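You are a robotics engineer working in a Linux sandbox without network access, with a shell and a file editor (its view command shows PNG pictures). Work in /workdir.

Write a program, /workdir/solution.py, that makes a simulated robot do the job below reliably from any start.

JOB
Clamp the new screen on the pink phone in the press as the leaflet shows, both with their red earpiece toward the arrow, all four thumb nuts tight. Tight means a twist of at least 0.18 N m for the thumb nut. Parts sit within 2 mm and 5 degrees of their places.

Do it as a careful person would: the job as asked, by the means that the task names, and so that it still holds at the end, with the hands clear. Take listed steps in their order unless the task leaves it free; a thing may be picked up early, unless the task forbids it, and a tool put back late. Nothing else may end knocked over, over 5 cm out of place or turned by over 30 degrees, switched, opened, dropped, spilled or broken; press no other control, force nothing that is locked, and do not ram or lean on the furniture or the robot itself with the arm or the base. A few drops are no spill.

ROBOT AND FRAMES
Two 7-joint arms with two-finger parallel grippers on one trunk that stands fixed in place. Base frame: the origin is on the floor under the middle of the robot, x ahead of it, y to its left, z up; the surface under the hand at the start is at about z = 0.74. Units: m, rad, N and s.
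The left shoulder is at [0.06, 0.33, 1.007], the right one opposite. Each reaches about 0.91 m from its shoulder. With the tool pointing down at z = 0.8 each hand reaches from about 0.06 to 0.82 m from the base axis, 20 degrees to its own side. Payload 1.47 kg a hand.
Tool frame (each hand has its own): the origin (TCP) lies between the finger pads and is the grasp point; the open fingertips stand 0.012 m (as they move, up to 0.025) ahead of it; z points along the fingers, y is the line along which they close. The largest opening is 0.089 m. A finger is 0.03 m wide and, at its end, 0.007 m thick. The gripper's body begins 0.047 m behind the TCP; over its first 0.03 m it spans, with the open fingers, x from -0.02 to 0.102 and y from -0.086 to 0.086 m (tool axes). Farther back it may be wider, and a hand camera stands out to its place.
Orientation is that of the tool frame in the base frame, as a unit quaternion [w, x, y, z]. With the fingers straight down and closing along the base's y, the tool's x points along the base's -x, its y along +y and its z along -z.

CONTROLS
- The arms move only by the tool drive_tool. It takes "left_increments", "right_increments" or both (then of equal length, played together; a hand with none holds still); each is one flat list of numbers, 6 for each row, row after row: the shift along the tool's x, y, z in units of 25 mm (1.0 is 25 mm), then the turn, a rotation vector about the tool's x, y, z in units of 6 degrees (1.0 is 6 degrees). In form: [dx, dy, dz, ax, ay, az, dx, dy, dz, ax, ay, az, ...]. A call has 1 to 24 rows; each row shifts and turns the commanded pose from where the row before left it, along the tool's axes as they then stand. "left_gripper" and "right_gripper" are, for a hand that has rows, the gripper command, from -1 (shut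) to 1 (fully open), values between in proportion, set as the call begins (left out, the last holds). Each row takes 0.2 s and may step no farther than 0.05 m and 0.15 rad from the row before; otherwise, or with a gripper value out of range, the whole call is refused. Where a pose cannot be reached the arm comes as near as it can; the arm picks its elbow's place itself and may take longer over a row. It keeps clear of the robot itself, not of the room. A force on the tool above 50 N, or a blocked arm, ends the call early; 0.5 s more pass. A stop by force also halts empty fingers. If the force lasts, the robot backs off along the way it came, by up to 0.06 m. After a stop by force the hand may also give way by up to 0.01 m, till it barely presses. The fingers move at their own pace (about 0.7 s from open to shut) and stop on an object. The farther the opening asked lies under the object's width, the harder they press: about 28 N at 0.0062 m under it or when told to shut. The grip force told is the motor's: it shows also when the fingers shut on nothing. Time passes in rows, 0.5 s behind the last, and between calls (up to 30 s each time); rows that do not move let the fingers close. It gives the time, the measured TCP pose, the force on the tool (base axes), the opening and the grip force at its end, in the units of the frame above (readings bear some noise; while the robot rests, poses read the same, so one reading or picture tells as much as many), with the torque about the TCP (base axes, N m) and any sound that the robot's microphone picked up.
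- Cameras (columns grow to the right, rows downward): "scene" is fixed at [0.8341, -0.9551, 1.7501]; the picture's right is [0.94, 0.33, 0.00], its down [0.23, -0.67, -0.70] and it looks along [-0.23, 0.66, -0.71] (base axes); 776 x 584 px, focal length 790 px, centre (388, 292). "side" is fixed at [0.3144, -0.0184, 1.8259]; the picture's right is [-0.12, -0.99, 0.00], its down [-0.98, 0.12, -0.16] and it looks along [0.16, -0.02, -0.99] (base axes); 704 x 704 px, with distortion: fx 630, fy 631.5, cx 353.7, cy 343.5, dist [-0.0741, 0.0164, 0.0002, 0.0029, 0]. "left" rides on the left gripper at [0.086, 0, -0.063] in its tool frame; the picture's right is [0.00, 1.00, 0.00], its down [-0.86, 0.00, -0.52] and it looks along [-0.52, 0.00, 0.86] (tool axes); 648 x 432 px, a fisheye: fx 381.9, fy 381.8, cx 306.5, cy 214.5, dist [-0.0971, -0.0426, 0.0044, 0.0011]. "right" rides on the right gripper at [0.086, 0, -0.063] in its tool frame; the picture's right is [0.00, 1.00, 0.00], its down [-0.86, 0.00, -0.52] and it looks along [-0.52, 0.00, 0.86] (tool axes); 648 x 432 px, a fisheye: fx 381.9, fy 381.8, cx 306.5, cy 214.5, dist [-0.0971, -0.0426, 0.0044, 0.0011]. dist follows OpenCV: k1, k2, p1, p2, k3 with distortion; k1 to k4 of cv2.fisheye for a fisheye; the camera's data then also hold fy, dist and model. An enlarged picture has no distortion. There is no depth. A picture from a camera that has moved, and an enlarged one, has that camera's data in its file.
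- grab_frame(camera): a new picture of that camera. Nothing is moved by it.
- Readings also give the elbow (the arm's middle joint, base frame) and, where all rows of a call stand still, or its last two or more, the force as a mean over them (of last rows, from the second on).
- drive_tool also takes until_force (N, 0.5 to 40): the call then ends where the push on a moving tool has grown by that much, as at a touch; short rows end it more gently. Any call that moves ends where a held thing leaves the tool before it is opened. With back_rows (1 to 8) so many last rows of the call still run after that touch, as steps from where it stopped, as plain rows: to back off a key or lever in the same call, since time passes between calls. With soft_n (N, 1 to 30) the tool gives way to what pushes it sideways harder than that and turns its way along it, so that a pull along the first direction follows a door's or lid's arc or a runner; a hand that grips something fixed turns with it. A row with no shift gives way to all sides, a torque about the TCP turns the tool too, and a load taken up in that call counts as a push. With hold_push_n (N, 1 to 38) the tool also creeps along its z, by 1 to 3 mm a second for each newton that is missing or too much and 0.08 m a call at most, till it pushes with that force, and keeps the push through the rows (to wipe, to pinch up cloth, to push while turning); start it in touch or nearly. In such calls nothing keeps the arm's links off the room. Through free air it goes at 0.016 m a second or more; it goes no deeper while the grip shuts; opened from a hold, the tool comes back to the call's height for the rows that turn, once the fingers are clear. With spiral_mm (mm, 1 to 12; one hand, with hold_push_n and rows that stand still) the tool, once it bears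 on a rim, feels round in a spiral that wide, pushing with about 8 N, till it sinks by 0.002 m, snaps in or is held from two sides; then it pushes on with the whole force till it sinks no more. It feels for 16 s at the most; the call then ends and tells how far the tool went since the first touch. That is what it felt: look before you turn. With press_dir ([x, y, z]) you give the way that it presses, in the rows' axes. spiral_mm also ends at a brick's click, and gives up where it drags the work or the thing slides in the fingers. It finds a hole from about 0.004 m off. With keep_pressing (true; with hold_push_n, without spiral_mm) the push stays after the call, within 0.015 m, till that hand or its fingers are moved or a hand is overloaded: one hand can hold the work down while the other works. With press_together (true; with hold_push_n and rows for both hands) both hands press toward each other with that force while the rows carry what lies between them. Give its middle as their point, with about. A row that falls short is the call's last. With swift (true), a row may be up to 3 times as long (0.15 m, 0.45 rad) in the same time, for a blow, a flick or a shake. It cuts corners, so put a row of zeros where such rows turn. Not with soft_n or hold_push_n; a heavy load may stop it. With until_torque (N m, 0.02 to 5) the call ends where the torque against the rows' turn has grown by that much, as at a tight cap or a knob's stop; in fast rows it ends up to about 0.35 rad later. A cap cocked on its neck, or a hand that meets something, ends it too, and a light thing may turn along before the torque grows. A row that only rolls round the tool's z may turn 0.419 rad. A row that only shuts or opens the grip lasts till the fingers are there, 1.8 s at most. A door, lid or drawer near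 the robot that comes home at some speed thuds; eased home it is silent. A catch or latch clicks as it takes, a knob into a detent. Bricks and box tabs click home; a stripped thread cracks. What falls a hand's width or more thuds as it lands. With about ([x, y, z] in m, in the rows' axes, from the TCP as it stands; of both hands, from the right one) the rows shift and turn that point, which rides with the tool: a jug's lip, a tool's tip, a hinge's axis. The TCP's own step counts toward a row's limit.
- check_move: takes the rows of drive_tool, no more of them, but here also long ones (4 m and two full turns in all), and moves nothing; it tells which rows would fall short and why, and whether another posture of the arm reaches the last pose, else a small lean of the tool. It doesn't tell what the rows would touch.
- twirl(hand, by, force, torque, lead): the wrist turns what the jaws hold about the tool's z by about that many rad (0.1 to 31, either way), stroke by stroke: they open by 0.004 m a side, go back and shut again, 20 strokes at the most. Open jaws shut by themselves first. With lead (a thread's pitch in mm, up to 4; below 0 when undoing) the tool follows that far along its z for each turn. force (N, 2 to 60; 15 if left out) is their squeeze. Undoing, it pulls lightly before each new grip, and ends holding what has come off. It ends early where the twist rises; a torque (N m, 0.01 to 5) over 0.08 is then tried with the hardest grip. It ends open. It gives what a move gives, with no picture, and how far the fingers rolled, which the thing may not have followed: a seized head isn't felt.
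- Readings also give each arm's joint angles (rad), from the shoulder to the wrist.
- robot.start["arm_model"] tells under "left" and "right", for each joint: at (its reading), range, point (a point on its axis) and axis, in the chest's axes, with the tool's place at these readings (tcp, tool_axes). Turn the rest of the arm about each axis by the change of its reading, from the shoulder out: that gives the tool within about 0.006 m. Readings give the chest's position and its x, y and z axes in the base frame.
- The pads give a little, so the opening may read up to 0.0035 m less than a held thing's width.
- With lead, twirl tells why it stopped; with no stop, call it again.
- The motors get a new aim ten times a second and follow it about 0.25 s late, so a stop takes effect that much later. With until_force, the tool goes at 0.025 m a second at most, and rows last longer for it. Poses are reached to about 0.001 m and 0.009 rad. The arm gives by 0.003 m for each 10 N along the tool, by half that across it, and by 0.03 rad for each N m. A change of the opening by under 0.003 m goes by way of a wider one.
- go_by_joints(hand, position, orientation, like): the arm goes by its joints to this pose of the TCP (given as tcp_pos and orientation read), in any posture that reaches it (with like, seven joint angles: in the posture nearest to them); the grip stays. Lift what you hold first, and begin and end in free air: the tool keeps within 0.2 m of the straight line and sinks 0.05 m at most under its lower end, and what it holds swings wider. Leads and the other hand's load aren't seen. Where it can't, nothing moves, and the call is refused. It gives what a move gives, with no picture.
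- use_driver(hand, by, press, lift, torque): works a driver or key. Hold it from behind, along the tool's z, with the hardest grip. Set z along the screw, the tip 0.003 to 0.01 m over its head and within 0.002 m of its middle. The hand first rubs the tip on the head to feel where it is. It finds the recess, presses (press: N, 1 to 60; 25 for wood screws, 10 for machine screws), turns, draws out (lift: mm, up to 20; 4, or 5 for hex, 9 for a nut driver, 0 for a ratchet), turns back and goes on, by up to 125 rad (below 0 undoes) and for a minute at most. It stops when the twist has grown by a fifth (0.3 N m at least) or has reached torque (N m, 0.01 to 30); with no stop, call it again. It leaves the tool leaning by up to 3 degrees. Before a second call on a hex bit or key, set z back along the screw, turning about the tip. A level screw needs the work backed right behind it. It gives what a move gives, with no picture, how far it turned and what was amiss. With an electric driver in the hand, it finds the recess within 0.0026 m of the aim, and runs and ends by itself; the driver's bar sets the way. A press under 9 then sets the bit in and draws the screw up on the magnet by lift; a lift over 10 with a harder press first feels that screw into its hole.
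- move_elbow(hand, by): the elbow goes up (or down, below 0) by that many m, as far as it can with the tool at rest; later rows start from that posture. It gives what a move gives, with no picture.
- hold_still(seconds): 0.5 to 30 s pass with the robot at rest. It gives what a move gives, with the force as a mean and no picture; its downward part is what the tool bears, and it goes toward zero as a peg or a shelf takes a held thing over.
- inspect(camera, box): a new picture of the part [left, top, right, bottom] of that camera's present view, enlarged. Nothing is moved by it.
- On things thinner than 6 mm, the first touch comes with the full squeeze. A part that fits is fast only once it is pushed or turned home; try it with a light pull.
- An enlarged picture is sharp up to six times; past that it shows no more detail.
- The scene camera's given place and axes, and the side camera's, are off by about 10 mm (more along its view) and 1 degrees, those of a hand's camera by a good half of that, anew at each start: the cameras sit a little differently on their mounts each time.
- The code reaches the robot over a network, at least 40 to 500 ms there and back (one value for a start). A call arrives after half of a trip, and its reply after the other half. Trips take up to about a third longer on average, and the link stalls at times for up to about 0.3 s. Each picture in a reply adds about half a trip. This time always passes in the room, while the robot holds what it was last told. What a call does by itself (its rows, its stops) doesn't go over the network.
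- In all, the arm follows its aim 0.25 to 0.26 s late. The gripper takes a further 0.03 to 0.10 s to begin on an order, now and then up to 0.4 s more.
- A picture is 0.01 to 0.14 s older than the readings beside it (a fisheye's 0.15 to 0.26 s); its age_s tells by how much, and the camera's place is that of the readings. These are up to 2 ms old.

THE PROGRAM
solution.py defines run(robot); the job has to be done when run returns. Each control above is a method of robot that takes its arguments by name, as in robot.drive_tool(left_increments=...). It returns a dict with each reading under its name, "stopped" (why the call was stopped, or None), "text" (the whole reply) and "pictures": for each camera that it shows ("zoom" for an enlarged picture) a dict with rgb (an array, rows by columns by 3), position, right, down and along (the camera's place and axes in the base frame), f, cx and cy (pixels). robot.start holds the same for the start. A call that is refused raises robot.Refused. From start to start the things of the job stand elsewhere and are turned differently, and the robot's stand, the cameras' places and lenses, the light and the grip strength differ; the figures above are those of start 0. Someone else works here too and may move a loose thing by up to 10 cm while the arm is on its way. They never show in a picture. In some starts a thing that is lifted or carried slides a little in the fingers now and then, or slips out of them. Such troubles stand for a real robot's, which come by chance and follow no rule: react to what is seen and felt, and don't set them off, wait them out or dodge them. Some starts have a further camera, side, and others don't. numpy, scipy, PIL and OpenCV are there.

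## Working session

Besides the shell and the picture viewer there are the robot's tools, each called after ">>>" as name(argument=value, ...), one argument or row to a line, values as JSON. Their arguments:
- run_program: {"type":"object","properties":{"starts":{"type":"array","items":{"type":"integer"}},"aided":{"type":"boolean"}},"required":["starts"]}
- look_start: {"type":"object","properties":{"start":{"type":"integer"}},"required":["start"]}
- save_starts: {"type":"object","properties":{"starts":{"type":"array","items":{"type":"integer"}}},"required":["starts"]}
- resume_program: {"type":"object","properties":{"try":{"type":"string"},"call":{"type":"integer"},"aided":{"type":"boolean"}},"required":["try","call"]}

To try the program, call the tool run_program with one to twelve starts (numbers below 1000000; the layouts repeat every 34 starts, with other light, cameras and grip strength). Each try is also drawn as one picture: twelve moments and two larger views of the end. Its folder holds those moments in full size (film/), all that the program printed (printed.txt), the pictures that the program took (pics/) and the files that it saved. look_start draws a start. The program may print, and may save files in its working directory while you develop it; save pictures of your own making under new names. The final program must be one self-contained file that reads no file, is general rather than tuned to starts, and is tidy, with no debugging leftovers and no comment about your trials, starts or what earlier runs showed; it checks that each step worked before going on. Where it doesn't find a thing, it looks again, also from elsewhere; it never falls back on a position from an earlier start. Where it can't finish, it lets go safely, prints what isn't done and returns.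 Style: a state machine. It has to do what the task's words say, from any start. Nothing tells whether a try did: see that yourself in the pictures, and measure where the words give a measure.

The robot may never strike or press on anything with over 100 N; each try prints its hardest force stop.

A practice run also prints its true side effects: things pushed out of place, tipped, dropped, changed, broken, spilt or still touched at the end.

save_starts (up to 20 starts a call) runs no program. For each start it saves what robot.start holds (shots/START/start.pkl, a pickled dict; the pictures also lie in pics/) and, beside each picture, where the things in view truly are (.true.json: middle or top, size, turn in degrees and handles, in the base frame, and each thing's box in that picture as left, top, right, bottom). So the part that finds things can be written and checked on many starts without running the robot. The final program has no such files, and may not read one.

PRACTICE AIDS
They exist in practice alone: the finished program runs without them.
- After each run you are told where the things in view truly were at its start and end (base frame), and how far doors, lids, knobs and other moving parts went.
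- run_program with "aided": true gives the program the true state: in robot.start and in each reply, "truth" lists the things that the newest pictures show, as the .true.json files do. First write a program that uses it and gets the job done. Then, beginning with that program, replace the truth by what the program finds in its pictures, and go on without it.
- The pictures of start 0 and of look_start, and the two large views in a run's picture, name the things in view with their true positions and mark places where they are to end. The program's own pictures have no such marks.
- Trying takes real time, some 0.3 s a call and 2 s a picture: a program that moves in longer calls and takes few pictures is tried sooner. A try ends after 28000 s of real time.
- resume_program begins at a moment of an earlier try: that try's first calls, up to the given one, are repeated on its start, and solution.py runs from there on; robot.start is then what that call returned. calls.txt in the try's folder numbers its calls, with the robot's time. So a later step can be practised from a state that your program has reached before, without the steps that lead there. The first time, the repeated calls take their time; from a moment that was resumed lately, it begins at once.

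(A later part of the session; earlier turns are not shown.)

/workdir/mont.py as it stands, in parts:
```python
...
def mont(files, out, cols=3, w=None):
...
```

```bash
cd /workdir; cut -c1-230 $(ls -d runs/* | tail -1)/printed.txt | sed 's/  */ /g'; python3 - <<'EOF'
import pickle
L=pickle.load(open('runs/004_start0/log.pkl','rb'))
print([t for k,r in L for t in r.get('truth',[]) if t['name']=='leaflet'][:1])
EOF
```

```text
d [ -38.4 -151.1 -22.5] 6 [-0.1 2.1 1.5 2. -2. 0. ] [0.4 2.1 1.6 0. 0. 0. ] [0.4 2.1 1.6 0. 0. 0. ] 
d [ 51.4 -313.3 -102.7] 12 [ 1.1 1.6 -1.2 0. 0. 1.4] [ 0.6 1.3 -0.4 1.4 -1.4 0. ] [ 0.6 1.3 -0.5 1.4 -1.4 0. ] 
d [ 0. 0. -30.] 2 [ 2.4 -0.1 -2.2 1.4 -1.4 0. ] [ 2.4 -0.1 -2.2 1.4 -1.4 0. ] 
d [ 0. 0. -30.] 2 [ 2.1 -1.3 -0.9 1.4 -1.4 0. ] [ 2.2 -1.1 -0.7 1.4 -1.4 0. ] 
d [ 0. 0. -10.] 1 [ 0.9 -0.7 -1.4 1.4 -1.4 0. ] [ 0.9 -0.6 -1.3 1.4 -1.4 0. ] 
d [1. 0. 0.] 1 [ 1.6 -0.5 -1.2 -0. -2.8 0. ] [ 1.5 -0.6 -1.2 1.4 -1.4 0. ] 
d [1. 0. 0.] 1 [ 1.3 0. -1.4 1.4 -1.4 0. ] [ 1.2 0. -1.4 1.4 -1.4 0. ] 
d [-1. 0. 0.] 1 [ 0.2 -0.9 -1.2 1.4 -1.4 0. ] [ 0.3 -0.8 -1.3 1.4 -1.4 0. ] 
d [-1. 0. 0.] 1 [ 0.9 -0.9 -1.4 1.4 -1.4 1.4] [ 0.5 -1.1 -1.4 1.4 -1.4 0. ] 
d [0. 0.5 0. ] 1 [ 0. -0.7 -1.3 1.4 -1.4 0. ] [ 0.1 -0.7 -1.3 1.4 -1.4 0. ] 
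d [0. 0.5 0. ] 1 [ 0.1 -1.2 -1.3 1.4 -1.4 0. ] [ 0.1 -1.2 -1.3 1.4 -1.4 0. ] 
d [ 0. -0.5 0. ] 1 [ 1.3 -0.3 -1.4 1.4 -1.4 0. ] [ 1.2 -0.3 -1.4 1.4 -1.4 0. ] 
d [ 0. -0.5 0. ] 1 [-0.1 -0.2 -1.4 1.4 -1.4 0. ] [ 0. -0.1 -1.2 1.4 -1.4 0. ] 
d [ 0. 0. -5.] 1 [ 0.4 -0.2 -0.9 1.4 -1.4 0. ] [ 0.4 -0.2 -0.6 1.4 -1.4 0. ] 
d [0. 0. 5.] 1 [ 1.5 0.4 -0.7 -0. -2.8 0. ] [ 1.4 0.5 -1. 1.4 -1.4 0. ] 
d [ 0. 0. 30.] 2 [ 1. 0.2 -0.3 1.4 -1.4 1.4] [ 0.9 -0.2 0.1 1.4 -1.4 0. ] 
d [ 0. 0. -30.] 2 [ 2. 0.2 -0.7 1.4 -1.4 0. ] [ 1.9 0.4 -0.6 1.4 -1.4 0. ] 
d [30. 0. 0.] 2 [ 0. -1. -0.1 2.8 -0. 0. ] [ 0.1 -0.8 0.2 1.4 -1.4 0. ] 
d [-30. 0. 0.] 2 [ 0.8 1.3 -1.5 1.4 -4.2 1.4] [ 1. 0.8 -1.2 1.4 -1.4 0. ] 
d [0. 0. 0.] 1 [ 0. 0.1 -0.2 1.4 -1.4 -5.2] [ 0.1 0.2 -0.3 1.4 -1.4 -5.2] 
d [0. 0. 0.] 1 [ 0.1 0.2 -0.3 1.4 -1.4 -2. ] [ 0.1 0.2 -0.3 1.4 -1.4 -2. ] 
d [0. 0. 0.] 1 [ 0.1 0.2 -0.3 1.4 -1.4 3.3] [ 0.1 0.3 -0.3 1.4 -1.4 3.3] 
d [0. 0. 0.] 1 [ 0.2 0.5 -1.1 1.4 -1.4 1.4] [ 0.1 0.4 -1.1 1.4 -1.4 0. ] 
d [ 0. 0. 70.] 3 [ 1.7 0. -0.8 -0. -2.8 1.4] [ 1.3 -0.1 -1.5 1.4 -1.4 0. ] [ 1.3 0. -1.4 1.4 -1.4 0. ] 
d [-179. 105. -20.] 7 [-0.6 2.9 -3.2 -0. -5.7 0. ] [-0.1 2.1 -3.1 1.4 -1.4 0. ] [-0.1 2.1 -3.1 1.4 -1.4 0. ] 
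d [ 0. 0. -100.] 4 [ 0. -1.3 -1.1 2.8 -0. 0. ] [-0.1 -0.7 -1. 1.4 -1.4 0. ] [-0.1 -0.7 -1. 1.4 -1.4 0. ] 
d [0. 0. 0.] 1 [-0.1 -0.7 -1. 1.4 -1.4 0. ] [-0.1 -0.7 -1. 1.4 -1.4 0. ] 
d [ 0. 0. -35.] 12 [ 1.3 -1.4 7.3 -0. -2.8 0. ] [ 1.2 -1.2 7.3 1.4 -1.4 2.8] stopped in row 11 (left hand): the force on the tool changed by as much as was asked; the commanded pose now lies on the row's line, as far alon
touch 1 0.0888 [0.4012, 0.1488, 0.7523] [-0.04, -0.09, 0.09] [-1.1, -0.4, 0.0]
d [-1.2 1.2 27.7] 1 [-2.3 0.3 -0.3 -2.8 0. -2.8] [-2. 0.4 -0.4 -4.2 1.4 0. ] 
d [0. 0. 0.] 1 [-2. 0.4 -0.4 -4.2 1.4 0. ] [-2. 0.4 -0.4 -4.2 1.4 0. ] 
d [ 0. 0. -35.] 12 [-1.2 1.7 14.5 -1.4 1.4 0. ] [-1.2 1.6 14.5 -4.2 1.4 0. ] stopped in row 9 (left hand): the force on the tool changed by as much as was asked; the commanded pose now lies on the row's line, as far along
touch 0.5 0.0667 [0.3988, 0.1516, 0.7595] [-0.08, 0.06, -0.15] [0.2, -0.3, -0.3]
d [ 1.2 -1.6 20.5] 1 [-1. -1.6 0. 2.8 -0. 0. ] [-1.1 -1.2 -0.3 4.2 1.4 0. ] 
d [0. 0. 0.] 1 [-1.1 -1.2 -0.3 4.2 1.4 0. ] [-1.1 -1.2 -0.3 4.2 1.4 0. ] 
d [ 0. 0. -35.] 12 [ 0.4 -1. 16.5 2.8 -0. 0. ] [ 0.3 -1. 16.5 2.8 -0. 0. ] stopped in row 8 (left hand): the force on the tool changed by as much as was asked; the commanded pose now lies on the row's line, as far along
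touch 0.3 0.0583 [0.4003, 0.149, 0.7615] [0.04, -0.04, 0.46] [-1.0, 0.2, 0.5]
d [-0.3 1. 18.5] 1 [-0.6 1.4 -0.6 4.2 1.4 0. ] [-0.4 1. -0.6 4.2 1.4 0. ] 
d [0. 0. 0.] 1 [-0.5 1.2 -0.6 -4.2 -1.4 0. ] [-0.5 1.2 -0.6 -4.2 -1.4 0. ] 
d [ 0. 0. -35.] 12 [-0.5 1. 20.1 -2.8 0. 0. ] [-0.2 -0.1 20.3 -4.2 -1.4 0. ] stopped in row 7 (left hand): the force on the tool changed by as much as was asked; the commanded pose now lies on the row's line, as far along
touch -0.4 0.0267 [0.3998, 0.1499, 0.7653] [-0.02, 0.09, 0.44] [0.0, -0.4, 0.5]
d [ 0.2 0.1 14.7] 1 [ 0.4 0.8 -0.2 4.2 1.4 0. ] [ 0.5 0.9 -0.4 4.2 1.4 0. ] 
d [0. 0. 0.] 1 [ 0.5 0.9 -0.4 4.2 1.4 0. ] [ 0.5 0.9 -0.4 4.2 1.4 0. ] 
d [ 0. 0. -35.] 12 [ 0.5 1.1 19.3 4.2 1.4 0. ] [ 0.5 1.1 19.3 4.2 1.4 0. ] stopped in row 7 (left hand): the force on the tool changed by as much as was asked; the commanded pose now lies on the row's line, as far along
touch -1 0.0 [0.4005, 0.1511, 0.7643] [-0.3, 0.39, 0.36] [-0.3, 0.5, 0.8]
d [-0.5 -1.1 15.7] 1 [-0.8 0.2 0.5 4.2 1.4 0. ] [-0.8 0. 0.8 4.2 1.4 0. ] 
[0.4 0.06 0.84] [0.3992, 0.15, 0.7808] taken
d [150. 50. 120.] 7 [-0.3 -0.9 -2.1 -4.2 1.4 -2.8] [-0.3 -0.3 -2.3 -2.8 0. -2.8] [-0.3 -0.3 -2.3 -2.8 0. -2.8] 
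d [150. 130. -40.] 7 [-1.1 -0.8 -1.7 -5.7 2.8 -2.8] [-1.3 -0.1 -1.9 -2.8 0. -2.8] 
[-0.503, 0.822, 0.745, 1.367, -0.567, 1.169, -1.271]
d [40. 0. 0.] 2 [-1.6 0.6 -0.6 -4.2 1.4 -2.8] [-1.8 0.7 -0.4 -2.8 0. -2.8] 
[-0.375, 0.967, 0.698, 1.07, -0.581, 1.285, -1.321]
d [20. 0. 0.] 1 [-1.2 -0.5 0.1 -4.2 1.4 -2.8] [-1. -0.4 0.3 -2.8 0. -2.8] 
[-0.284, 1.07, 0.668, 0.846, -0.585, 1.372, -1.365]
d [10. 0. 0.] 1 [-1.2 -0.7 0.4 -2.8 0. -2.8] [-1.1 -0.7 0.6 -2.8 0. -2.8] 
[-0.223, 1.141, 0.649, 0.689, -0.586, 1.431, -1.396]
d [10. 0. 0.] 1 [-1.4 -0.2 0.8 2.8 -8.5 -2.8] [-1.5 -0.5 0.7 1.4 -7.1 -2.8] 
[-0.108, 1.272, 0.592, 0.389, -0.565, 1.534, -1.468]
d [5. 0. 0.] 1 [-6.5 -0.5 0.7 1.4 -7.1 -2.8] [-6.5 -0.5 0.7 1.4 -7.1 -2.8] 
[-0.108, 1.272, 0.592, 0.389, -0.565, 1.534, -1.468]
d [-235. -130. 40.] 10 [-7.8 -0.5 -2.8 2.8 -8.5 -2.8] [-7.5 -0.6 -2.7 1.4 -7.1 -2.8] [-7.5 -0.6 -2.7 1.4 -7.1 -2.8] 
{'name': 'leaflet', 'centre': [0.861, 0.046, 0.873], 'size': [0.42, 0.193, 0.265], 'yaw': -88.0, 'tilt': 0, 'foot_top_z': [0.74, 1.005]}
[{'name': 'leaflet', 'centre': [0.861, 0.046, 0.873], 'size': [0.42, 0.193, 0.265], 'yaw': -88.0, 'tilt': 0, 'foot_top_z': [0.74, 1.005]}]
```

```bash
cd /workdir; cat > dev/exp_base.py <<'EOF'
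import numpy as np, pickle, time
from scipy.spatial.transform import Rotation as Rot
np.set_printoptions(suppress=True,precision=2,linewidth=200)
NOM=np.array([0.0862,0,-0.0632]); RN=np.array([[0,1,0],[-0.8557,0,-.5175],[-.5175,0,0.8557]]).T
def down(yaw,tilt=0,roll=0):
    return Rot.from_euler('z',yaw,degrees=True).as_matrix()@np.diag([-1.,1,-1])@Rot.from_euler('yx',[tilt,roll],degrees=True).as_matrix()
def tip(w): return 0.055*np.cos(np.arcsin((w/2-0.0089)/0.055))-0.0298
LOG=[]
class A:
    def __init__(s,robot,h):
        s.robot=robot; s.h=h; s.r=robot.hold_still(seconds=0.5); s.bias=0
        pic=robot.grab_frame(camera=h)['pictures'][h]; p,R=s.pose(); s.bias=p-(pic['position']-R@NOM)
    def pose(s):
        q=s.r[s.h+'_orientation']; return np.array(s.r[s.h+'_tcp_pos'])-s.bias, Rot.from_quat([q[1],q[2],q[3],q[0]]).as_matrix()
    def rel(s,d,rv=np.zeros(3),step=0.03,**kw):
        p0,R0=s.pose()
        n=int(min(24,max(1,np.ceil(np.linalg.norm(d)/step),np.ceil(np.linalg.norm(rv)/0.14))))
        rows=[]
        for i in range(n):
            Ri=R0@Rot.from_rotvec(rv*i/n).as_matrix()
            rows+=list(Ri.T@np.array(d)/n/0.025)+list(rv/n/np.radians(6))
        s.r=s.robot.drive_tool(**{s.h+'_increments':[float(x) for x in rows]},**kw)
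    def go(s,p,R=None,tol=None,**kw):
        p=np.array(p,float)
        for k in range(10):
            p0,R0=s.pose(); R=R0 if R is None else R; rv=Rot.from_matrix(R0.T@R).as_rotvec()
            if k and np.linalg.norm((p-p0)*[1,1,.5])<tol and np.linalg.norm(rv)<0.007: break
            g=1 if k==0 else 0.8
            s.rel((p-p0)*g,rv*g,**kw)
            if s.r['stopped']: print('STOP',s.r['stopped'])
            if tol is None: return
        print('  settled',k,(s.pose()[0]-p)*1000,rv*1000)
    def grip(s,w):
        s.r=s.robot.drive_tool(**{s.h+'_increments':[0.]*6,s.h+'_gripper':float(np.clip(2*w/0.0889-1,-1,1))}); s.say('grip')
    def say(s,t):
        r=s.r;h=s.h; print(t,s.pose()[0]*1000,'F',r[h+'_wrist_force'],'T',r[h+'_ft_torque'],'w',r[h+'_opening'],r[h+'_grip_force'],r['stopped'],[l for l in r['text'].split('\n') if not l.startswith(('left_','right_','chest','clock','left joints','right joints'))])
    def shot(s,tag,box=None):
        s.r=s.robot.hold_still(seconds=0.5)
        g=s.robot.inspect(camera=s.h,box=box) if box else s.robot.grab_frame(camera=s.h)
        LOG.append((tag,s.h,s.r,g)); pickle.dump(LOG,open('log.pkl','wb'))
        return g
C=np.array([0.5790,0.0452,0.7522]); YAW=89.96
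def stud(i,j): return C+Rot.from_euler('z',YAW,degrees=True).apply([0.052*i,0.044*j,0.038])
def truth(g,*names):
    for t in g.get('truth',[]):
        if any(n in t['name'] for n in names): print('   truth',t)
EOF
cat dev/exp_base.py - > solution.py <<'EOF'
def part(a,name,c,yaw,bottom,level,side):
    R=down(yaw); z=bottom+tip(0.056)+0.0005
    a.go([c[0],c[1],0.87],R); a.shot(name+' high'); a.grip(0.074)
    a.go([c[0],c[1],z+0.035],R,tol=0.001); a.shot(name+' hover'); a.shot(name+' hover',[130,0,480,400])
    a.go([c[0],c[1],z],R,tol=0.0007); a.grip(0.0)
    a.rel([0,0,0.06]); a.shot(name+' held'); a.shot(name+' held',[130,40,480,430]); a.say('held')
    R=down(YAW if side>0 else YAW-180)
    a.go([C[0],C[1],0.84],R); z0=C[2]+tip(0.056)+0.0005
    a.go([C[0],C[1],z0+0.026],R,tol=0.0005); a.shot(name+' over'); a.shot(name+' over',[130,40,480,430])
    a.rel([0,0,-(0.026-level)-0.003],step=0.002,until_force=6); a.say('down'); print('  level',(a.pose()[0][2]-z0)*1000)
    a.rel([0,0,0],hold_push_n=4,soft_n=2); a.say('push'); print('  level',(a.pose()[0][2]-z0)*1000)
    a.grip(0.068); a.rel([0,0,0.08]); g=a.shot(name+' placed'); truth(g,name)
def run(robot):
    r=A(robot,'right'); r.go([0.4,-0.3,1.0])
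    a=A(robot,'left')
    part(a,'green',(0.545,0.295),98,0.753,0,1)
    part(a,'phone',(0.636,0.311),104,0.753,0.005,1)
    part(a,'screen',(0.455,0.280),98,0.753,0.013,1)
    a.go([0.4,0.35,0.95],down(90))
    part(r,'yellow',(0.515,-0.185),-88,0.753,0.016,-1)
    print('DONE')
EOF
```

```text
(no output)
```

>>> run_program(
  starts=[0],
  aided=true,
)

```text
start 0: the program ran to its end; ended at 148 s after 154 calls; force stops 0; side effects: none; picture: runs/006_start0/film.png
truly, at the start (base frame, m): green silicone pad middle [0.545, 0.295, 0.755], turned -82.0 degrees; open pink phone middle [0.636, 0.311, 0.757], turned -76.0 degrees; new screen middle [0.455, 0.28, 0.754], turned -82.0 degrees; yellow foam pad middle [0.515, -0.185, 0.757], turned -88.0 degrees; pressure plate middle [0.639, -0.378, 0.761], turned -162.0 degrees; thumb nut middle [0.373, -0.244, 0.747], turned 63.0 degrees; thumb nut middle [0.424, 0.089, 0.747], turned 87.0 degrees; thumb nut middle [0.848, -0.223, 0.747], turned -32.0 degrees; thumb nut middle [0.441, 0.036, 0.747], turned -156.0 degrees; long parts board middle [0.545, 0.295, 0.746], turned -80.0 degrees; square parts board middle [0.6, -0.225, 0.746], turned -90.0 degrees; headphone jack middle [0.502, 0.678, 0.756], turned -91.0 degrees; earpiece middle [0.564, 0.678, 0.756], turned -91.0 degrees; fingerprint reader middle [0.626, 0.678, 0.755], turned -92.0 degrees; selfie camera middle [0.688, 0.678, 0.756], turned -91.0 degrees
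truly, at the end (base frame, m): green silicone pad middle [0.58, 0.045, 0.754], turned -90.0 degrees; open pink phone middle [0.58, 0.045, 0.761], turned -90.0 degrees; new screen middle [0.58, 0.044, 0.766], turned -90.0 degrees; yellow foam pad middle [0.58, 0.045, 0.772], turned -90.0 degrees; pressure plate middle [0.639, -0.378, 0.761], turned -162.0 degrees; thumb nut middle [0.373, -0.244, 0.747], turned 63.0 degrees; thumb nut middle [0.424, 0.089, 0.747], turned 87.0 degrees; thumb nut middle [0.848, -0.223, 0.747], turned -32.0 degrees; thumb nut middle [0.441, 0.036, 0.747], turned -156.0 degrees; long parts board middle [0.545, 0.295, 0.746], turned -80.0 degrees; leaflet middle [0.861, 0.046, 0.873], turned -88.0 degrees; square parts board middle [0.6, -0.225, 0.746], turned -90.0 degrees
 None []
  level 4.5229702289867335
push [578.5  45.5 779. ] F [2.1, -2.5, 2.9] T [-0.15, -0.02, 0.03] w 0.0579 28.1 None []
  level 4.5229702289867335
grip [577.9  46.4 776.8] F [-0.5, -0.4, -0.1] T [-0.01, 0.0, 0.01] w 0.0683 0.1 None []
   truth {'name': 'open pink phone', 'centre': [0.579, 0.045, 0.761], 'size': [0.118, 0.058, 0.008], 'yaw': -90.0, 'tilt': 0, 'foot_top_z': [0.757, 0.765]}
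grip [451.7 281.8 869. ] F [0.7, 0.0, 0.3] T [0.0, -0.03, -0.03] w 0.0743 0.1 None []
  settled 2 [ 0.5   0.1  -0.18] [-4.33  1.11  3.29]
  settled 2 [-0.5   0.4  -0.28] [1.31 1.51 1.98]
grip [454.9 280.3 775.4] F [0.3, -0.6, -0.3] T [0.01, 0.01, -0.01] w 0.0576 27.6 None []
held [452.8 280.7 834.1] F [-0.6, -0.6, 0.1] T [0.0, -0.02, 0.01] w 0.0576 28.3 None []
  settled 3 [-0.4  -0.    0.12] [0.   2.83 0.7 ]
down [580.   44.8 787.6] F [0.2, 0.4, 0.6] T [-0.04, 0.03, 0.03] w 0.0576 27.6 stopped in row 8 (left hand): the force on the tool changed by as much as was asked; the commanded pose now lies on the row's line, as far along as the tool got ["stopped in row 8 (left hand): the force on the tool changed by as much as was asked; the commanded pose now lies on the row's line, as far along as the tool got"]
  level 13.122970228986786
push [580.   44.8 787.5] F [-0.9, 0.3, 1.6] T [-0.03, 0.05, 0.11] w 0.0576 27.7 None []
  level 13.022970228986797
grip [579.8  45.  786.3] F [-1.2, -0.1, 0.7] T [0.03, 0.01, -0.02] w 0.0684 0.0 None []
   truth {'name': 'new screen', 'centre': [0.58, 0.044, 0.766], 'size': [0.118, 0.058, 0.003], 'yaw': -90.0, 'tilt': 0, 'foot_top_z': [0.765, 0.768]}
grip [ 514.  -185.3  867.8] F [0.2, -0.6, 0.3] T [-0.01, 0.0, 0.03] w 0.0743 0.0 None []
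  settled 5 [ 0.7   0.5  -0.28] [ 2.83  0.05 -3.79]
  settled 6 [ 0.2   0.4  -0.38] [ 1.39  1.44 -3.79]
grip [ 515.1 -184.7  775.2] F [-0.7, -0.1, -0.6] T [-0.01, 0.03, -0.02] w 0.0581 27.3 None []
held [ 516.7 -183.6  833.5] F [-0.7, -0.1, -1.2] T [0.0, -0.01, 0.0] w 0.0581 27.9 None []
  settled 4 [-0.3  -0.2   0.32] [-1.41 -1.41  2.11]
down [580.2  44.6 790.5] F [3.0, 1.4, 3.3] T [0.07, -0.02, -0.12] w 0.0581 27.7 None []
  level 16.02297022898691
push [580.2  44.5 790.4] F [2.4, 0.9, 3.0] T [0.05, 0.01, -0.11] w 0.0581 27.7 None []
  level 15.922970228986921
grip [580.2  44.4 790.3] F [-0.2, 0.4, 0.0] T [-0.02, -0.02, -0.01] w 0.068 0.1 None []
   truth {'name': 'yellow foam pad', 'centre': [0.58, 0.045, 0.772], 'size': [0.118, 0.058, 0.008], 'yaw': -90.0, 'tilt': 0, 'foot_top_z': [0.768, 0.776]}
DONE
```

```bash
cd /workdir; cut -c1-260 $(ls -d runs/* | tail -1)/printed.txt | sed 's/  */ /g'
```

```text
grip [546. 296.8 869.9] F [0.7, 0.4, -0.2] T [-0.02, 0.01, 0.01] w 0.0742 0.1 None []
 settled 3 [0.4 0.3 0.02] [0. 0. 0.47]
 settled 4 [-0.1 -0.5 0.62] [-1.51 1.31 0.47]
grip [544.9 294.4 775.9] F [-0.2, 0.1, 2.9] T [-0.01, 0.04, -0.03] w 0.0582 27.9 None []
held [547.3 294.8 835.5] F [-0.3, -0.5, -0.7] T [-0.02, 0.0, 0.01] w 0.0582 27.8 None []
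 settled 5 [-0.1 -0.4 0.02] [ 1.41 -1.41 -2.13]
down [578.7 44.5 775.2] F [0.9, 0.0, 0.6] T [0.09, 0.02, 0.02] w 0.0582 27.4 stopped in row 15 (left hand): the force on the tool changed by as much as was asked; the commanded pose now lies on the row's line, as far along as the tool got ["stopped in row 15 
 level 0.7229702289867079
push [578.7 44.4 775.1] F [0.0, 0.6, 2.6] T [0.09, 0.09, -0.05] w 0.0582 28.2 None []
 level 0.6229702289867189
grip [578.5 44.4 773.8] F [0.0, -0.7, 1.1] T [0.02, -0.01, 0.02] w 0.0683 0.1 None []
 truth {'name': 'green silicone pad', 'centre': [0.58, 0.045, 0.754], 'size': [0.118, 0.058, 0.005], 'yaw': -90.0, 'tilt': 0, 'foot_top_z': [0.752, 0.757]}
grip [634. 313.3 868.9] F [-0.1, -0.1, 0.6] T [0.04, 0.0, -0.03] w 0.0741 0.1 None []
 settled 2 [-0.4 -0.7 -0.98] [ 3.15 -2.46 -3.35]
 settled 9 [ 0. -0.1 -0.38] [-3.49 5.27 -4.93]
grip [636.1 311.4 775.1] F [1.4, 0.2, 0.5] T [0.03, -0.01, 0.01] w 0.0579 27.8 None []
held [637.9 310.5 834. ] F [0.2, -0.7, -0.8] T [0.03, 0.01, 0.02] w 0.0579 28.0 None []
 settled 2 [-0.3 -0.1 -0.28] [ 4.24 1.41 -2.13]
down [578.5 45.5 779. ] F [0.6, -1.4, 1.9] T [-0.15, -0.02, -0.05] w 0.0579 27.7 None []
 level 4.5229702289867335
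push [578.5 45.5 779. ] F [2.1, -2.5, 2.9] T [-0.15, -0.02, 0.03] w 0.0579 28.1 None []
 level 4.5229702289867335
grip [577.9 46.4 776.8] F [-0.5, -0.4, -0.1] T [-0.01, 0.0, 0.01] w 0.0683 0.1 None []
 truth {'name': 'open pink phone', 'centre': [0.579, 0.045, 0.761], 'size': [0.118, 0.058, 0.008], 'yaw': -90.0, 'tilt': 0, 'foot_top_z': [0.757, 0.765]}
grip [451.7 281.8 869. ] F [0.7, 0.0, 0.3] T [0.0, -0.03, -0.03] w 0.0743 0.1 None []
 settled 2 [ 0.5 0.1 -0.18] [-4.33 1.11 3.29]
 settled 2 [-0.5 0.4 -0.28] [1.31 1.51 1.98]
grip [454.9 280.3 775.4] F [0.3, -0.6, -0.3] T [0.01, 0.01, -0.01] w 0.0576 27.6 None []
held [452.8 280.7 834.1] F [-0.6, -0.6, 0.1] T [0.0, -0.02, 0.01] w 0.0576 28.3 None []
 settled 3 [-0.4 -0. 0.12] [0. 2.83 0.7 ]
down [580. 44.8 787.6] F [0.2, 0.4, 0.6] T [-0.04, 0.03, 0.03] w 0.0576 27.6 stopped in row 8 (left hand): the force on the tool changed by as much as was asked; the commanded pose now lies on the row's line, as far along as the tool got ["stopped in row 8 (
 level 13.122970228986786
push [580. 44.8 787.5] F [-0.9, 0.3, 1.6] T [-0.03, 0.05, 0.11] w 0.0576 27.7 None []
 level 13.022970228986797
grip [579.8 45. 786.3] F [-1.2, -0.1, 0.7] T [0.03, 0.01, -0.02] w 0.0684 0.0 None []
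 truth {'name': 'new screen', 'centre': [0.58, 0.044, 0.766], 'size': [0.118, 0.058, 0.003], 'yaw': -90.0, 'tilt': 0, 'foot_top_z': [0.765, 0.768]}
grip [ 514. -185.3 867.8] F [0.2, -0.6, 0.3] T [-0.01, 0.0, 0.03] w 0.0743 0.0 None []
 settled 5 [ 0.7 0.5 -0.28] [ 2.83 0.05 -3.79]
 settled 6 [ 0.2 0.4 -0.38] [ 1.39 1.44 -3.79]
grip [ 515.1 -184.7 775.2] F [-0.7, -0.1, -0.6] T [-0.01, 0.03, -0.02] w 0.0581 27.3 None []
held [ 516.7 -183.6 833.5] F [-0.7, -0.1, -1.2] T [0.0, -0.01, 0.0] w 0.0581 27.9 None []
 settled 4 [-0.3 -0.2 0.32] [-1.41 -1.41 2.11]
down [580.2 44.6 790.5] F [3.0, 1.4, 3.3] T [0.07, -0.02, -0.12] w 0.0581 27.7 None []
 level 16.02297022898691
push [580.2 44.5 790.4] F [2.4, 0.9, 3.0] T [0.05, 0.01, -0.11] w 0.0581 27.7 None []
 level 15.922970228986921
grip [580.2 44.4 790.3] F [-0.2, 0.4, 0.0] T [-0.02, -0.02, -0.01] w 0.068 0.1 None []
 truth {'name': 'yellow foam pad', 'centre': [0.58, 0.045, 0.772], 'size': [0.118, 0.058, 0.008], 'yaw': -90.0, 'tilt': 0, 'foot_top_z': [0.768, 0.776]}
DONE
```

```bash
cd /workdir; python3 - <<'EOF'
import pickle, mont
L=pickle.load(open('runs/006_start0/log.pkl','rb'))
ims=[]
for tag,h,r,g in L:
    k,p=list(g['pictures'].items())[0]
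    if k!='zoom' and tag.split()[1] in('hover','over','placed'): ims.append(p['rgb'][...,::-1])
mont.mont(ims,'v/a.png',3,560)
EOF
tail -3 runs/006_start0/calls.txt | cut -c1-200
cat dev/exp_base.py - > solution.py <<'EOF'
def run(robot):
    a=A(robot,'right')
    # plate: knob top at .783, tilt 3 deg
    c=np.array([0.6385,-0.379]); R=down(-72)
    a.go([c[0],c[1],0.90],R); a.shot('plate high'); a.grip(0.05)
    a.go([c[0],c[1],0.84],R,tol=0.001); truth(a.shot('plate hover'),'plate'); a.shot('plate hover',[130,0,480,400])
    a.go([c[0],c[1],0.765+0.025],R,tol=0.001); a.grip(0)
    a.rel([0,0,0.07]); truth(a.shot('plate held'),'plate'); a.shot('plate held',[100,40,520,430]); a.say('held')
    a.go([C[0],C[1],0.86],down(-90)); a.go([C[0],C[1],0.845],down(-90),tol=0.0006)
    truth(a.shot('plate over'),'plate'); a.shot('plate over',[100,40,520,430]); print(a.pose())
EOF
```

```text
152 146.4 s drive_tool
153 147.5 s hold_still
154 147.6 s grab_frame
```

View /workdir/v/a.png

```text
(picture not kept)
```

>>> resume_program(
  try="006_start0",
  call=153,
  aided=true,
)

```text
start 0: the program ran to its end; ended at 176 s after 29 calls; force stops 0; side effects: sp plate is still touched; picture: runs/007_start0/film.png
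truly, at the start (base frame, m): green silicone pad middle [0.545, 0.295, 0.755], turned -82.0 degrees; open pink phone middle [0.636, 0.311, 0.757], turned -76.0 degrees; new screen middle [0.455, 0.28, 0.754], turned -82.0 degrees; yellow foam pad middle [0.515, -0.185, 0.757], turned -88.0 degrees; pressure plate middle [0.639, -0.378, 0.761], turned -162.0 degrees; thumb nut middle [0.373, -0.244, 0.747], turned 63.0 degrees; thumb nut middle [0.424, 0.089, 0.747], turned 87.0 degrees; thumb nut middle [0.848, -0.223, 0.747], turned -32.0 degrees; thumb nut middle [0.441, 0.036, 0.747], turned -156.0 degrees; long parts board middle [0.545, 0.295, 0.746], turned -80.0 degrees; square parts board middle [0.6, -0.225, 0.746], turned -90.0 degrees; headphone jack middle [0.502, 0.678, 0.756], turned -91.0 degrees; earpiece middle [0.564, 0.678, 0.756], turned -91.0 degrees; fingerprint reader middle [0.626, 0.678, 0.755], turned -92.0 degrees; selfie camera middle [0.688, 0.678, 0.756], turned -91.0 degrees
truly, at the end (base frame, m): green silicone pad middle [0.58, 0.045, 0.754], turned -90.0 degrees; open pink phone middle [0.58, 0.045, 0.761], turned -90.0 degrees; new screen middle [0.58, 0.044, 0.766], turned -90.0 degrees; yellow foam pad middle [0.58, 0.045, 0.772], turned -90.0 degrees; pressure plate middle [0.578, 0.045, 0.817], turned -180.0 degrees; thumb nut middle [0.373, -0.244, 0.747], turned 63.0 degrees; thumb nut middle [0.424, 0.089, 0.747], turned 87.0 degrees; thumb nut middle [0.848, -0.223, 0.747], turned -32.0 degrees; thumb nut middle [0.441, 0.036, 0.747], turned -156.0 degrees; long parts board middle [0.545, 0.295, 0.746], turned -80.0 degrees; leaflet middle [0.861, 0.046, 0.873], turned -88.0 degrees; square parts board middle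 [0.6, -0.225, 0.746], turned -90.0 degrees; headphone jack middle [0.502, 0.678, 0.756], turned -91.0 degrees; earpiece middle [0.564, 0.678, 0.756], turned -91.0 degrees; fingerprint reader middle [0.626, 0.678, 0.755], turned -92.0 degrees
grip [ 636.13 -379.22  901.16] F [1.1, 0.2, 0.0] T [-0.01, 0.03, -0.03] w 0.0501 0.0 None []
  settled 2 [ 0.03  0.28 -0.84] [ 0.    0.   -3.16]
   truth {'name': 'pressure plate', 'centre': [0.639, -0.378, 0.761], 'size': [0.132, 0.112, 0.034], 'yaw': -162.0, 'tilt': 3, 'foot_top_z': [0.74, 0.783]}
  settled 2 [ 0.43 -0.02 -0.44] [0.   0.   5.22]
grip [ 639.03 -379.22  789.76] F [-0.7, 0.4, 2.7] T [-0.04, 0.08, 0.02] w 0.0255 28.1 None []
   truth {'name': 'pressure plate', 'centre': [0.642, -0.376, 0.83], 'size': [0.132, 0.112, 0.034], 'yaw': -162.0, 'tilt': 3, 'foot_top_z': [0.808, 0.851]}
held [ 642.53 -376.62  858.26] F [1.2, -0.1, -1.3] T [0.01, 0.0, -0.01] w 0.0255 27.9 None []
  settled 4 [ 0.03 -0.42  0.36] [ 1.41  4.24 -2.83]
   truth {'name': 'pressure plate', 'centre': [0.578, 0.045, 0.817], 'size': [0.132, 0.112, 0.034], 'yaw': -180.0, 'tilt': 3, 'foot_top_z': [0.796, 0.838]}
(array([0.58, 0.04, 0.85]), array([[ 0.,  1.,  0.],
       [ 1., -0., -0.],
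       [-0.,  0., -1.]]))
```

```bash
cd /workdir; cat > showlog.py <<'EOF'
import pickle, mont, sys
L=pickle.load(open(sys.argv[1]+'/log.pkl','rb'))
ims=[list(g['pictures'].values())[0]['rgb'][...,::-1] for tag,h,r,g in L]
print([t[0] for t in L])
if len(sys.argv)>4: ims=[ims[int(i)] for i in sys.argv[4:]]
mont.mont(ims,'v/a.png',int(sys.argv[2]),int(sys.argv[3]))
EOF
python3 showlog.py runs/007_start0 3 500 0 1 3 2 4 6; tail -2 runs/007_start0/calls.txt
```

```text
['plate high', 'plate hover', 'plate hover', 'plate held', 'plate held', 'plate over', 'plate over']
181 176.0 s hold_still
182 176.1 s inspect
```

View /workdir/v/a.png

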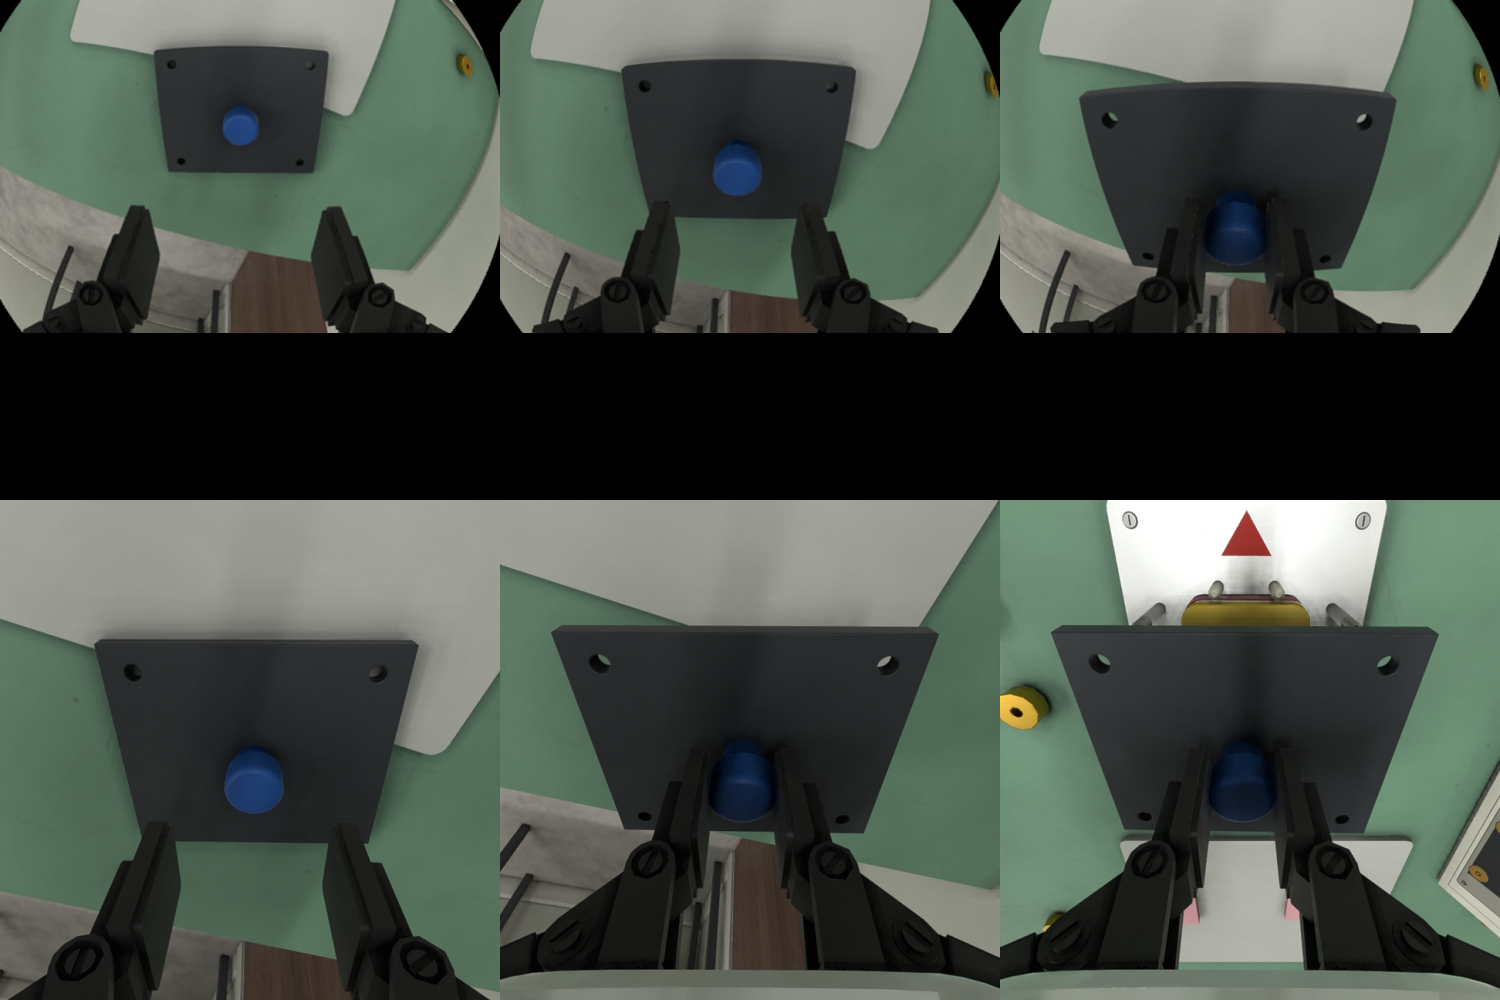

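```bash
cd /workdir; cat dev/exp_base.py - > solution.py <<'EOF'
C=np.array([0.5805,0.0446,0.7522])
def run(robot):
    a=A(robot,'right')
    R=down(-180,-3)
    a.go([C[0],C[1],0.85],R,tol=0.0006); truth(a.shot('plate over',[100,40,520,430]),'plate')
    a.go([C[0],C[1],0.839],R,tol=0.0005); truth(a.shot('plate over',[100,40,520,430]),'plate')
    a.rel([0,0,-0.03],step=0.002,until_force=6); a.say('down'); truth(a.shot('plate down',[100,40,520,430]),'plate')
    a.rel([0,0,0],hold_push_n=8,spiral_mm=3); a.say('spiral'); truth(a.shot('plate down',[100,40,520,430]),'plate')
    a.grip(0.045); a.rel([0,0,0.06]); truth(a.shot('plate placed'),'plate')
    c=(0.441,0.036); R=down(-180)
    a.go([c[0],c[1],0.86],R); a.grip(0.04); a.go([c[0],c[1],0.81],R,tol=0.001); a.shot('nut',[240,100,400,260])
    a.go([c[0],c[1],0.743+0.025],R,tol=0.001); a.grip(0); a.rel([0,0,0.08]); a.shot('nut held',[230,230,390,390])
    s=stud(-1,1); a.go(s+[0,0,0.05],down(-150)); a.go(s+[0,0,0.032],down(-150),tol=0.0005); truth(a.shot('nut over',[230,210,390,370]),'nut')
    a.rel([0,0,-0.012],step=0.002,until_force=4); a.say('down'); truth(a.shot('nut down',[230,210,390,370]),'nut')
EOF
```

```text
(no output)
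```

>>> resume_program(
  try="007_start0",
  call=181,
  aided=true,
)

```text
start 0: the program ran to its end; ended at 243 s after 55 calls; force stops 0; side effects: sp nut3 is still touched; picture: runs/008_start0/film.png
truly, at the start (base frame, m): green silicone pad middle [0.545, 0.295, 0.755], turned -82.0 degrees; open pink phone middle [0.636, 0.311, 0.757], turned -76.0 degrees; new screen middle [0.455, 0.28, 0.754], turned -82.0 degrees; yellow foam pad middle [0.515, -0.185, 0.757], turned -88.0 degrees; pressure plate middle [0.639, -0.378, 0.761], turned -162.0 degrees; thumb nut middle [0.373, -0.244, 0.747], turned 63.0 degrees; thumb nut middle [0.424, 0.089, 0.747], turned 87.0 degrees; thumb nut middle [0.848, -0.223, 0.747], turned -32.0 degrees; thumb nut middle [0.441, 0.036, 0.747], turned -156.0 degrees; long parts board middle [0.545, 0.295, 0.746], turned -80.0 degrees; square parts board middle [0.6, -0.225, 0.746], turned -90.0 degrees; headphone jack middle [0.502, 0.678, 0.756], turned -91.0 degrees; earpiece middle [0.564, 0.678, 0.756], turned -91.0 degrees; fingerprint reader middle [0.626, 0.678, 0.755], turned -92.0 degrees; selfie camera middle [0.688, 0.678, 0.756], turned -91.0 degrees
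truly, at the end (base frame, m): green silicone pad middle [0.58, 0.045, 0.754], turned -90.0 degrees; open pink phone middle [0.58, 0.045, 0.761], turned -90.0 degrees; new screen middle [0.58, 0.045, 0.766], turned -90.0 degrees; pressure plate middle [0.581, 0.045, 0.793], turned 90.0 degrees; thumb nut middle [0.373, -0.244, 0.747], turned 63.0 degrees; thumb nut middle [0.424, 0.089, 0.747], turned 87.0 degrees; thumb nut middle [0.848, -0.223, 0.747], turned -32.0 degrees; thumb nut middle [0.536, -0.007, 0.797], turned -128.0 degrees; square parts board middle [0.6, -0.225, 0.746], turned -90.0 degrees; long parts board middle [0.545, 0.295, 0.746], turned -80.0 degrees; leaflet middle [0.861, 0.046, 0.873], turned -88.0 degrees; headphone jack middle [0.502, 0.678, 0.756], turned -91.0 degrees
[0.774, 0.816]}
spiral [583.34  43.63 820.57] F [-3.7, -1.9, 7.8] T [-0.08, 0.12, 0.26] w 0.0254 28.0 None ['the right tool went since the first touch: [0.0023, -0.0006, -0.002]']
   truth {'name': 'pressure plate', 'centre': [0.581, 0.045, 0.792], 'size': [0.132, 0.112, 0.034], 'yaw': 90.0, 'tilt': 0, 'foot_top_z': [0.775, 0.81]}
grip [583.14  43.83 820.87] F [0.1, 0.5, -0.2] T [0.02, -0.01, -0.03] w 0.0445 0.1 None []
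   truth {'name': 'pressure plate', 'centre': [0.581, 0.045, 0.793], 'size': [0.132, 0.112, 0.034], 'yaw': 90.0, 'tilt': 0, 'foot_top_z': [0.776, 0.81]}
grip [440.34  37.83 862.47] F [-0.4, 0.5, -0.2] T [0.02, 0.0, -0.01] w 0.0401 0.1 None []
  settled 2 [0.14 0.63 0.27] [ 2. -2. -0.]
  settled 2 [0.84 0.23 0.07] [ 0. -6. -2.]
grip [441.34  36.73 768.07] F [0.4, 0.2, 0.2] T [0.02, 0.02, 0.01] w 0.0241 28.1 None []
  settled 9 [ 0.38  0.3  -0.13] [-3.87 -1.04  2.76]
   truth {'name': 'thumb nut', 'centre': [0.373, -0.244, 0.747], 'size': [0.026, 0.026, 0.015], 'yaw': 63.0, 'tilt': 0, 'foot_top_z': [0.74, 0.755]}
   truth {'name': 'thumb nut', 'centre': [0.424, 0.089, 0.747], 'size': [0.026, 0.026, 0.015], 'yaw': 87.0, 'tilt': 0, 'foot_top_z': [0.74, 0.755]}
   truth {'name': 'thumb nut', 'centre': [0.848, -0.223, 0.747], 'size': [0.026, 0.026, 0.015], 'yaw': -32.0, 'tilt': 0, 'foot_top_z': [0.74, 0.755]}
   truth {'name': 'thumb nut', 'centre': [0.536, -0.006, 0.802], 'size': [0.026, 0.026, 0.015], 'yaw': -128.0, 'tilt': 1, 'foot_top_z': [0.794, 0.809]}
down [537.04  -7.87 817.67] F [-0.4, 0.2, 1.0] T [0.03, 0.0, 0.01] w 0.0241 27.5 stopped in row 4 (right hand): the force on the tool changed by as much as was asked; the commanded pose now lies on the row's line, as far along as the tool got ["stopped in row 4 (right hand): the force on the tool changed by as much as was asked; the commanded pose now lies on the row's line, as far along as the tool got"]
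   truth {'name': 'thumb nut', 'centre': [0.373, -0.244, 0.747], 'size': [0.026, 0.026, 0.015], 'yaw': 63.0, 'tilt': 0, 'foot_top_z': [0.74, 0.755]}
   truth {'name': 'thumb nut', 'centre': [0.424, 0.089, 0.747], 'size': [0.026, 0.026, 0.015], 'yaw': 87.0, 'tilt': 0, 'foot_top_z': [0.74, 0.755]}
   truth {'name': 'thumb nut', 'centre': [0.848, -0.223, 0.747], 'size': [0.026, 0.026, 0.015], 'yaw': -32.0, 'tilt': 0, 'foot_top_z': [0.74, 0.755]}
   truth {'name': 'thumb nut', 'centre': [0.536, -0.007, 0.797], 'size': [0.026, 0.026, 0.015], 'yaw': -128.0, 'tilt': 0, 'foot_top_z': [0.79, 0.805]}
```

```bash
cd /workdir; D=$(ls -d runs/* | tail -1); echo $D; cut -c1-300 $D/printed.txt | sed 's/  */ /g' | head -14; python3 showlog.py $D 5 380; tail -1 $D/calls.txt
```

```text
runs/008_start0
 settled 9 [-0.56 -1.17 0.37] [ 2.05 -0.37 1.95]
 truth {'name': 'pressure plate', 'centre': [0.578, 0.045, 0.822], 'size': [0.132, 0.112, 0.034], 'yaw': 90.0, 'tilt': 1, 'foot_top_z': [0.804, 0.839]}
 settled 2 [-0.06 -0.07 0.07] [ 2.1 -4.37 3.95]
 truth {'name': 'pressure plate', 'centre': [0.578, 0.046, 0.811], 'size': [0.132, 0.112, 0.034], 'yaw': 91.0, 'tilt': 1, 'foot_top_z': [0.792, 0.829]}
down [580.94 44.53 822.97] F [1.1, -0.3, 0.6] T [0.05, -0.01, -0.02] w 0.0254 27.7 stopped in row 12 (right hand): the force on the tool changed by as much as was asked; the commanded pose now lies on the row's line, as far along as the tool got ["stopped in row 12 (right hand): the force on the to
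 truth {'name': 'pressure plate', 'centre': [0.579, 0.045, 0.795], 'size': [0.132, 0.112, 0.034], 'yaw': 90.0, 'tilt': 4, 'foot_top_z': [0.774, 0.816]}
spiral [583.34 43.63 820.57] F [-3.7, -1.9, 7.8] T [-0.08, 0.12, 0.26] w 0.0254 28.0 None ['the right tool went since the first touch: [0.0023, -0.0006, -0.002]']
 truth {'name': 'pressure plate', 'centre': [0.581, 0.045, 0.792], 'size': [0.132, 0.112, 0.034], 'yaw': 90.0, 'tilt': 0, 'foot_top_z': [0.775, 0.81]}
grip [583.14 43.83 820.87] F [0.1, 0.5, -0.2] T [0.02, -0.01, -0.03] w 0.0445 0.1 None []
 truth {'name': 'pressure plate', 'centre': [0.581, 0.045, 0.793], 'size': [0.132, 0.112, 0.034], 'yaw': 90.0, 'tilt': 0, 'foot_top_z': [0.776, 0.81]}
grip [440.34 37.83 862.47] F [-0.4, 0.5, -0.2] T [0.02, 0.0, -0.01] w 0.0401 0.1 None []
 settled 2 [0.14 0.63 0.27] [ 2. -2. -0.]
 settled 2 [0.84 0.23 0.07] [ 0. -6. -2.]
grip [441.34 36.73 768.07] F [0.4, 0.2, 0.2] T [0.02, 0.02, 0.01] w 0.0241 28.1 None []
['plate over', 'plate over', 'plate down', 'plate down', 'plate placed', 'nut', 'nut held', 'nut over', 'nut down']
236 242.9 s inspect
```

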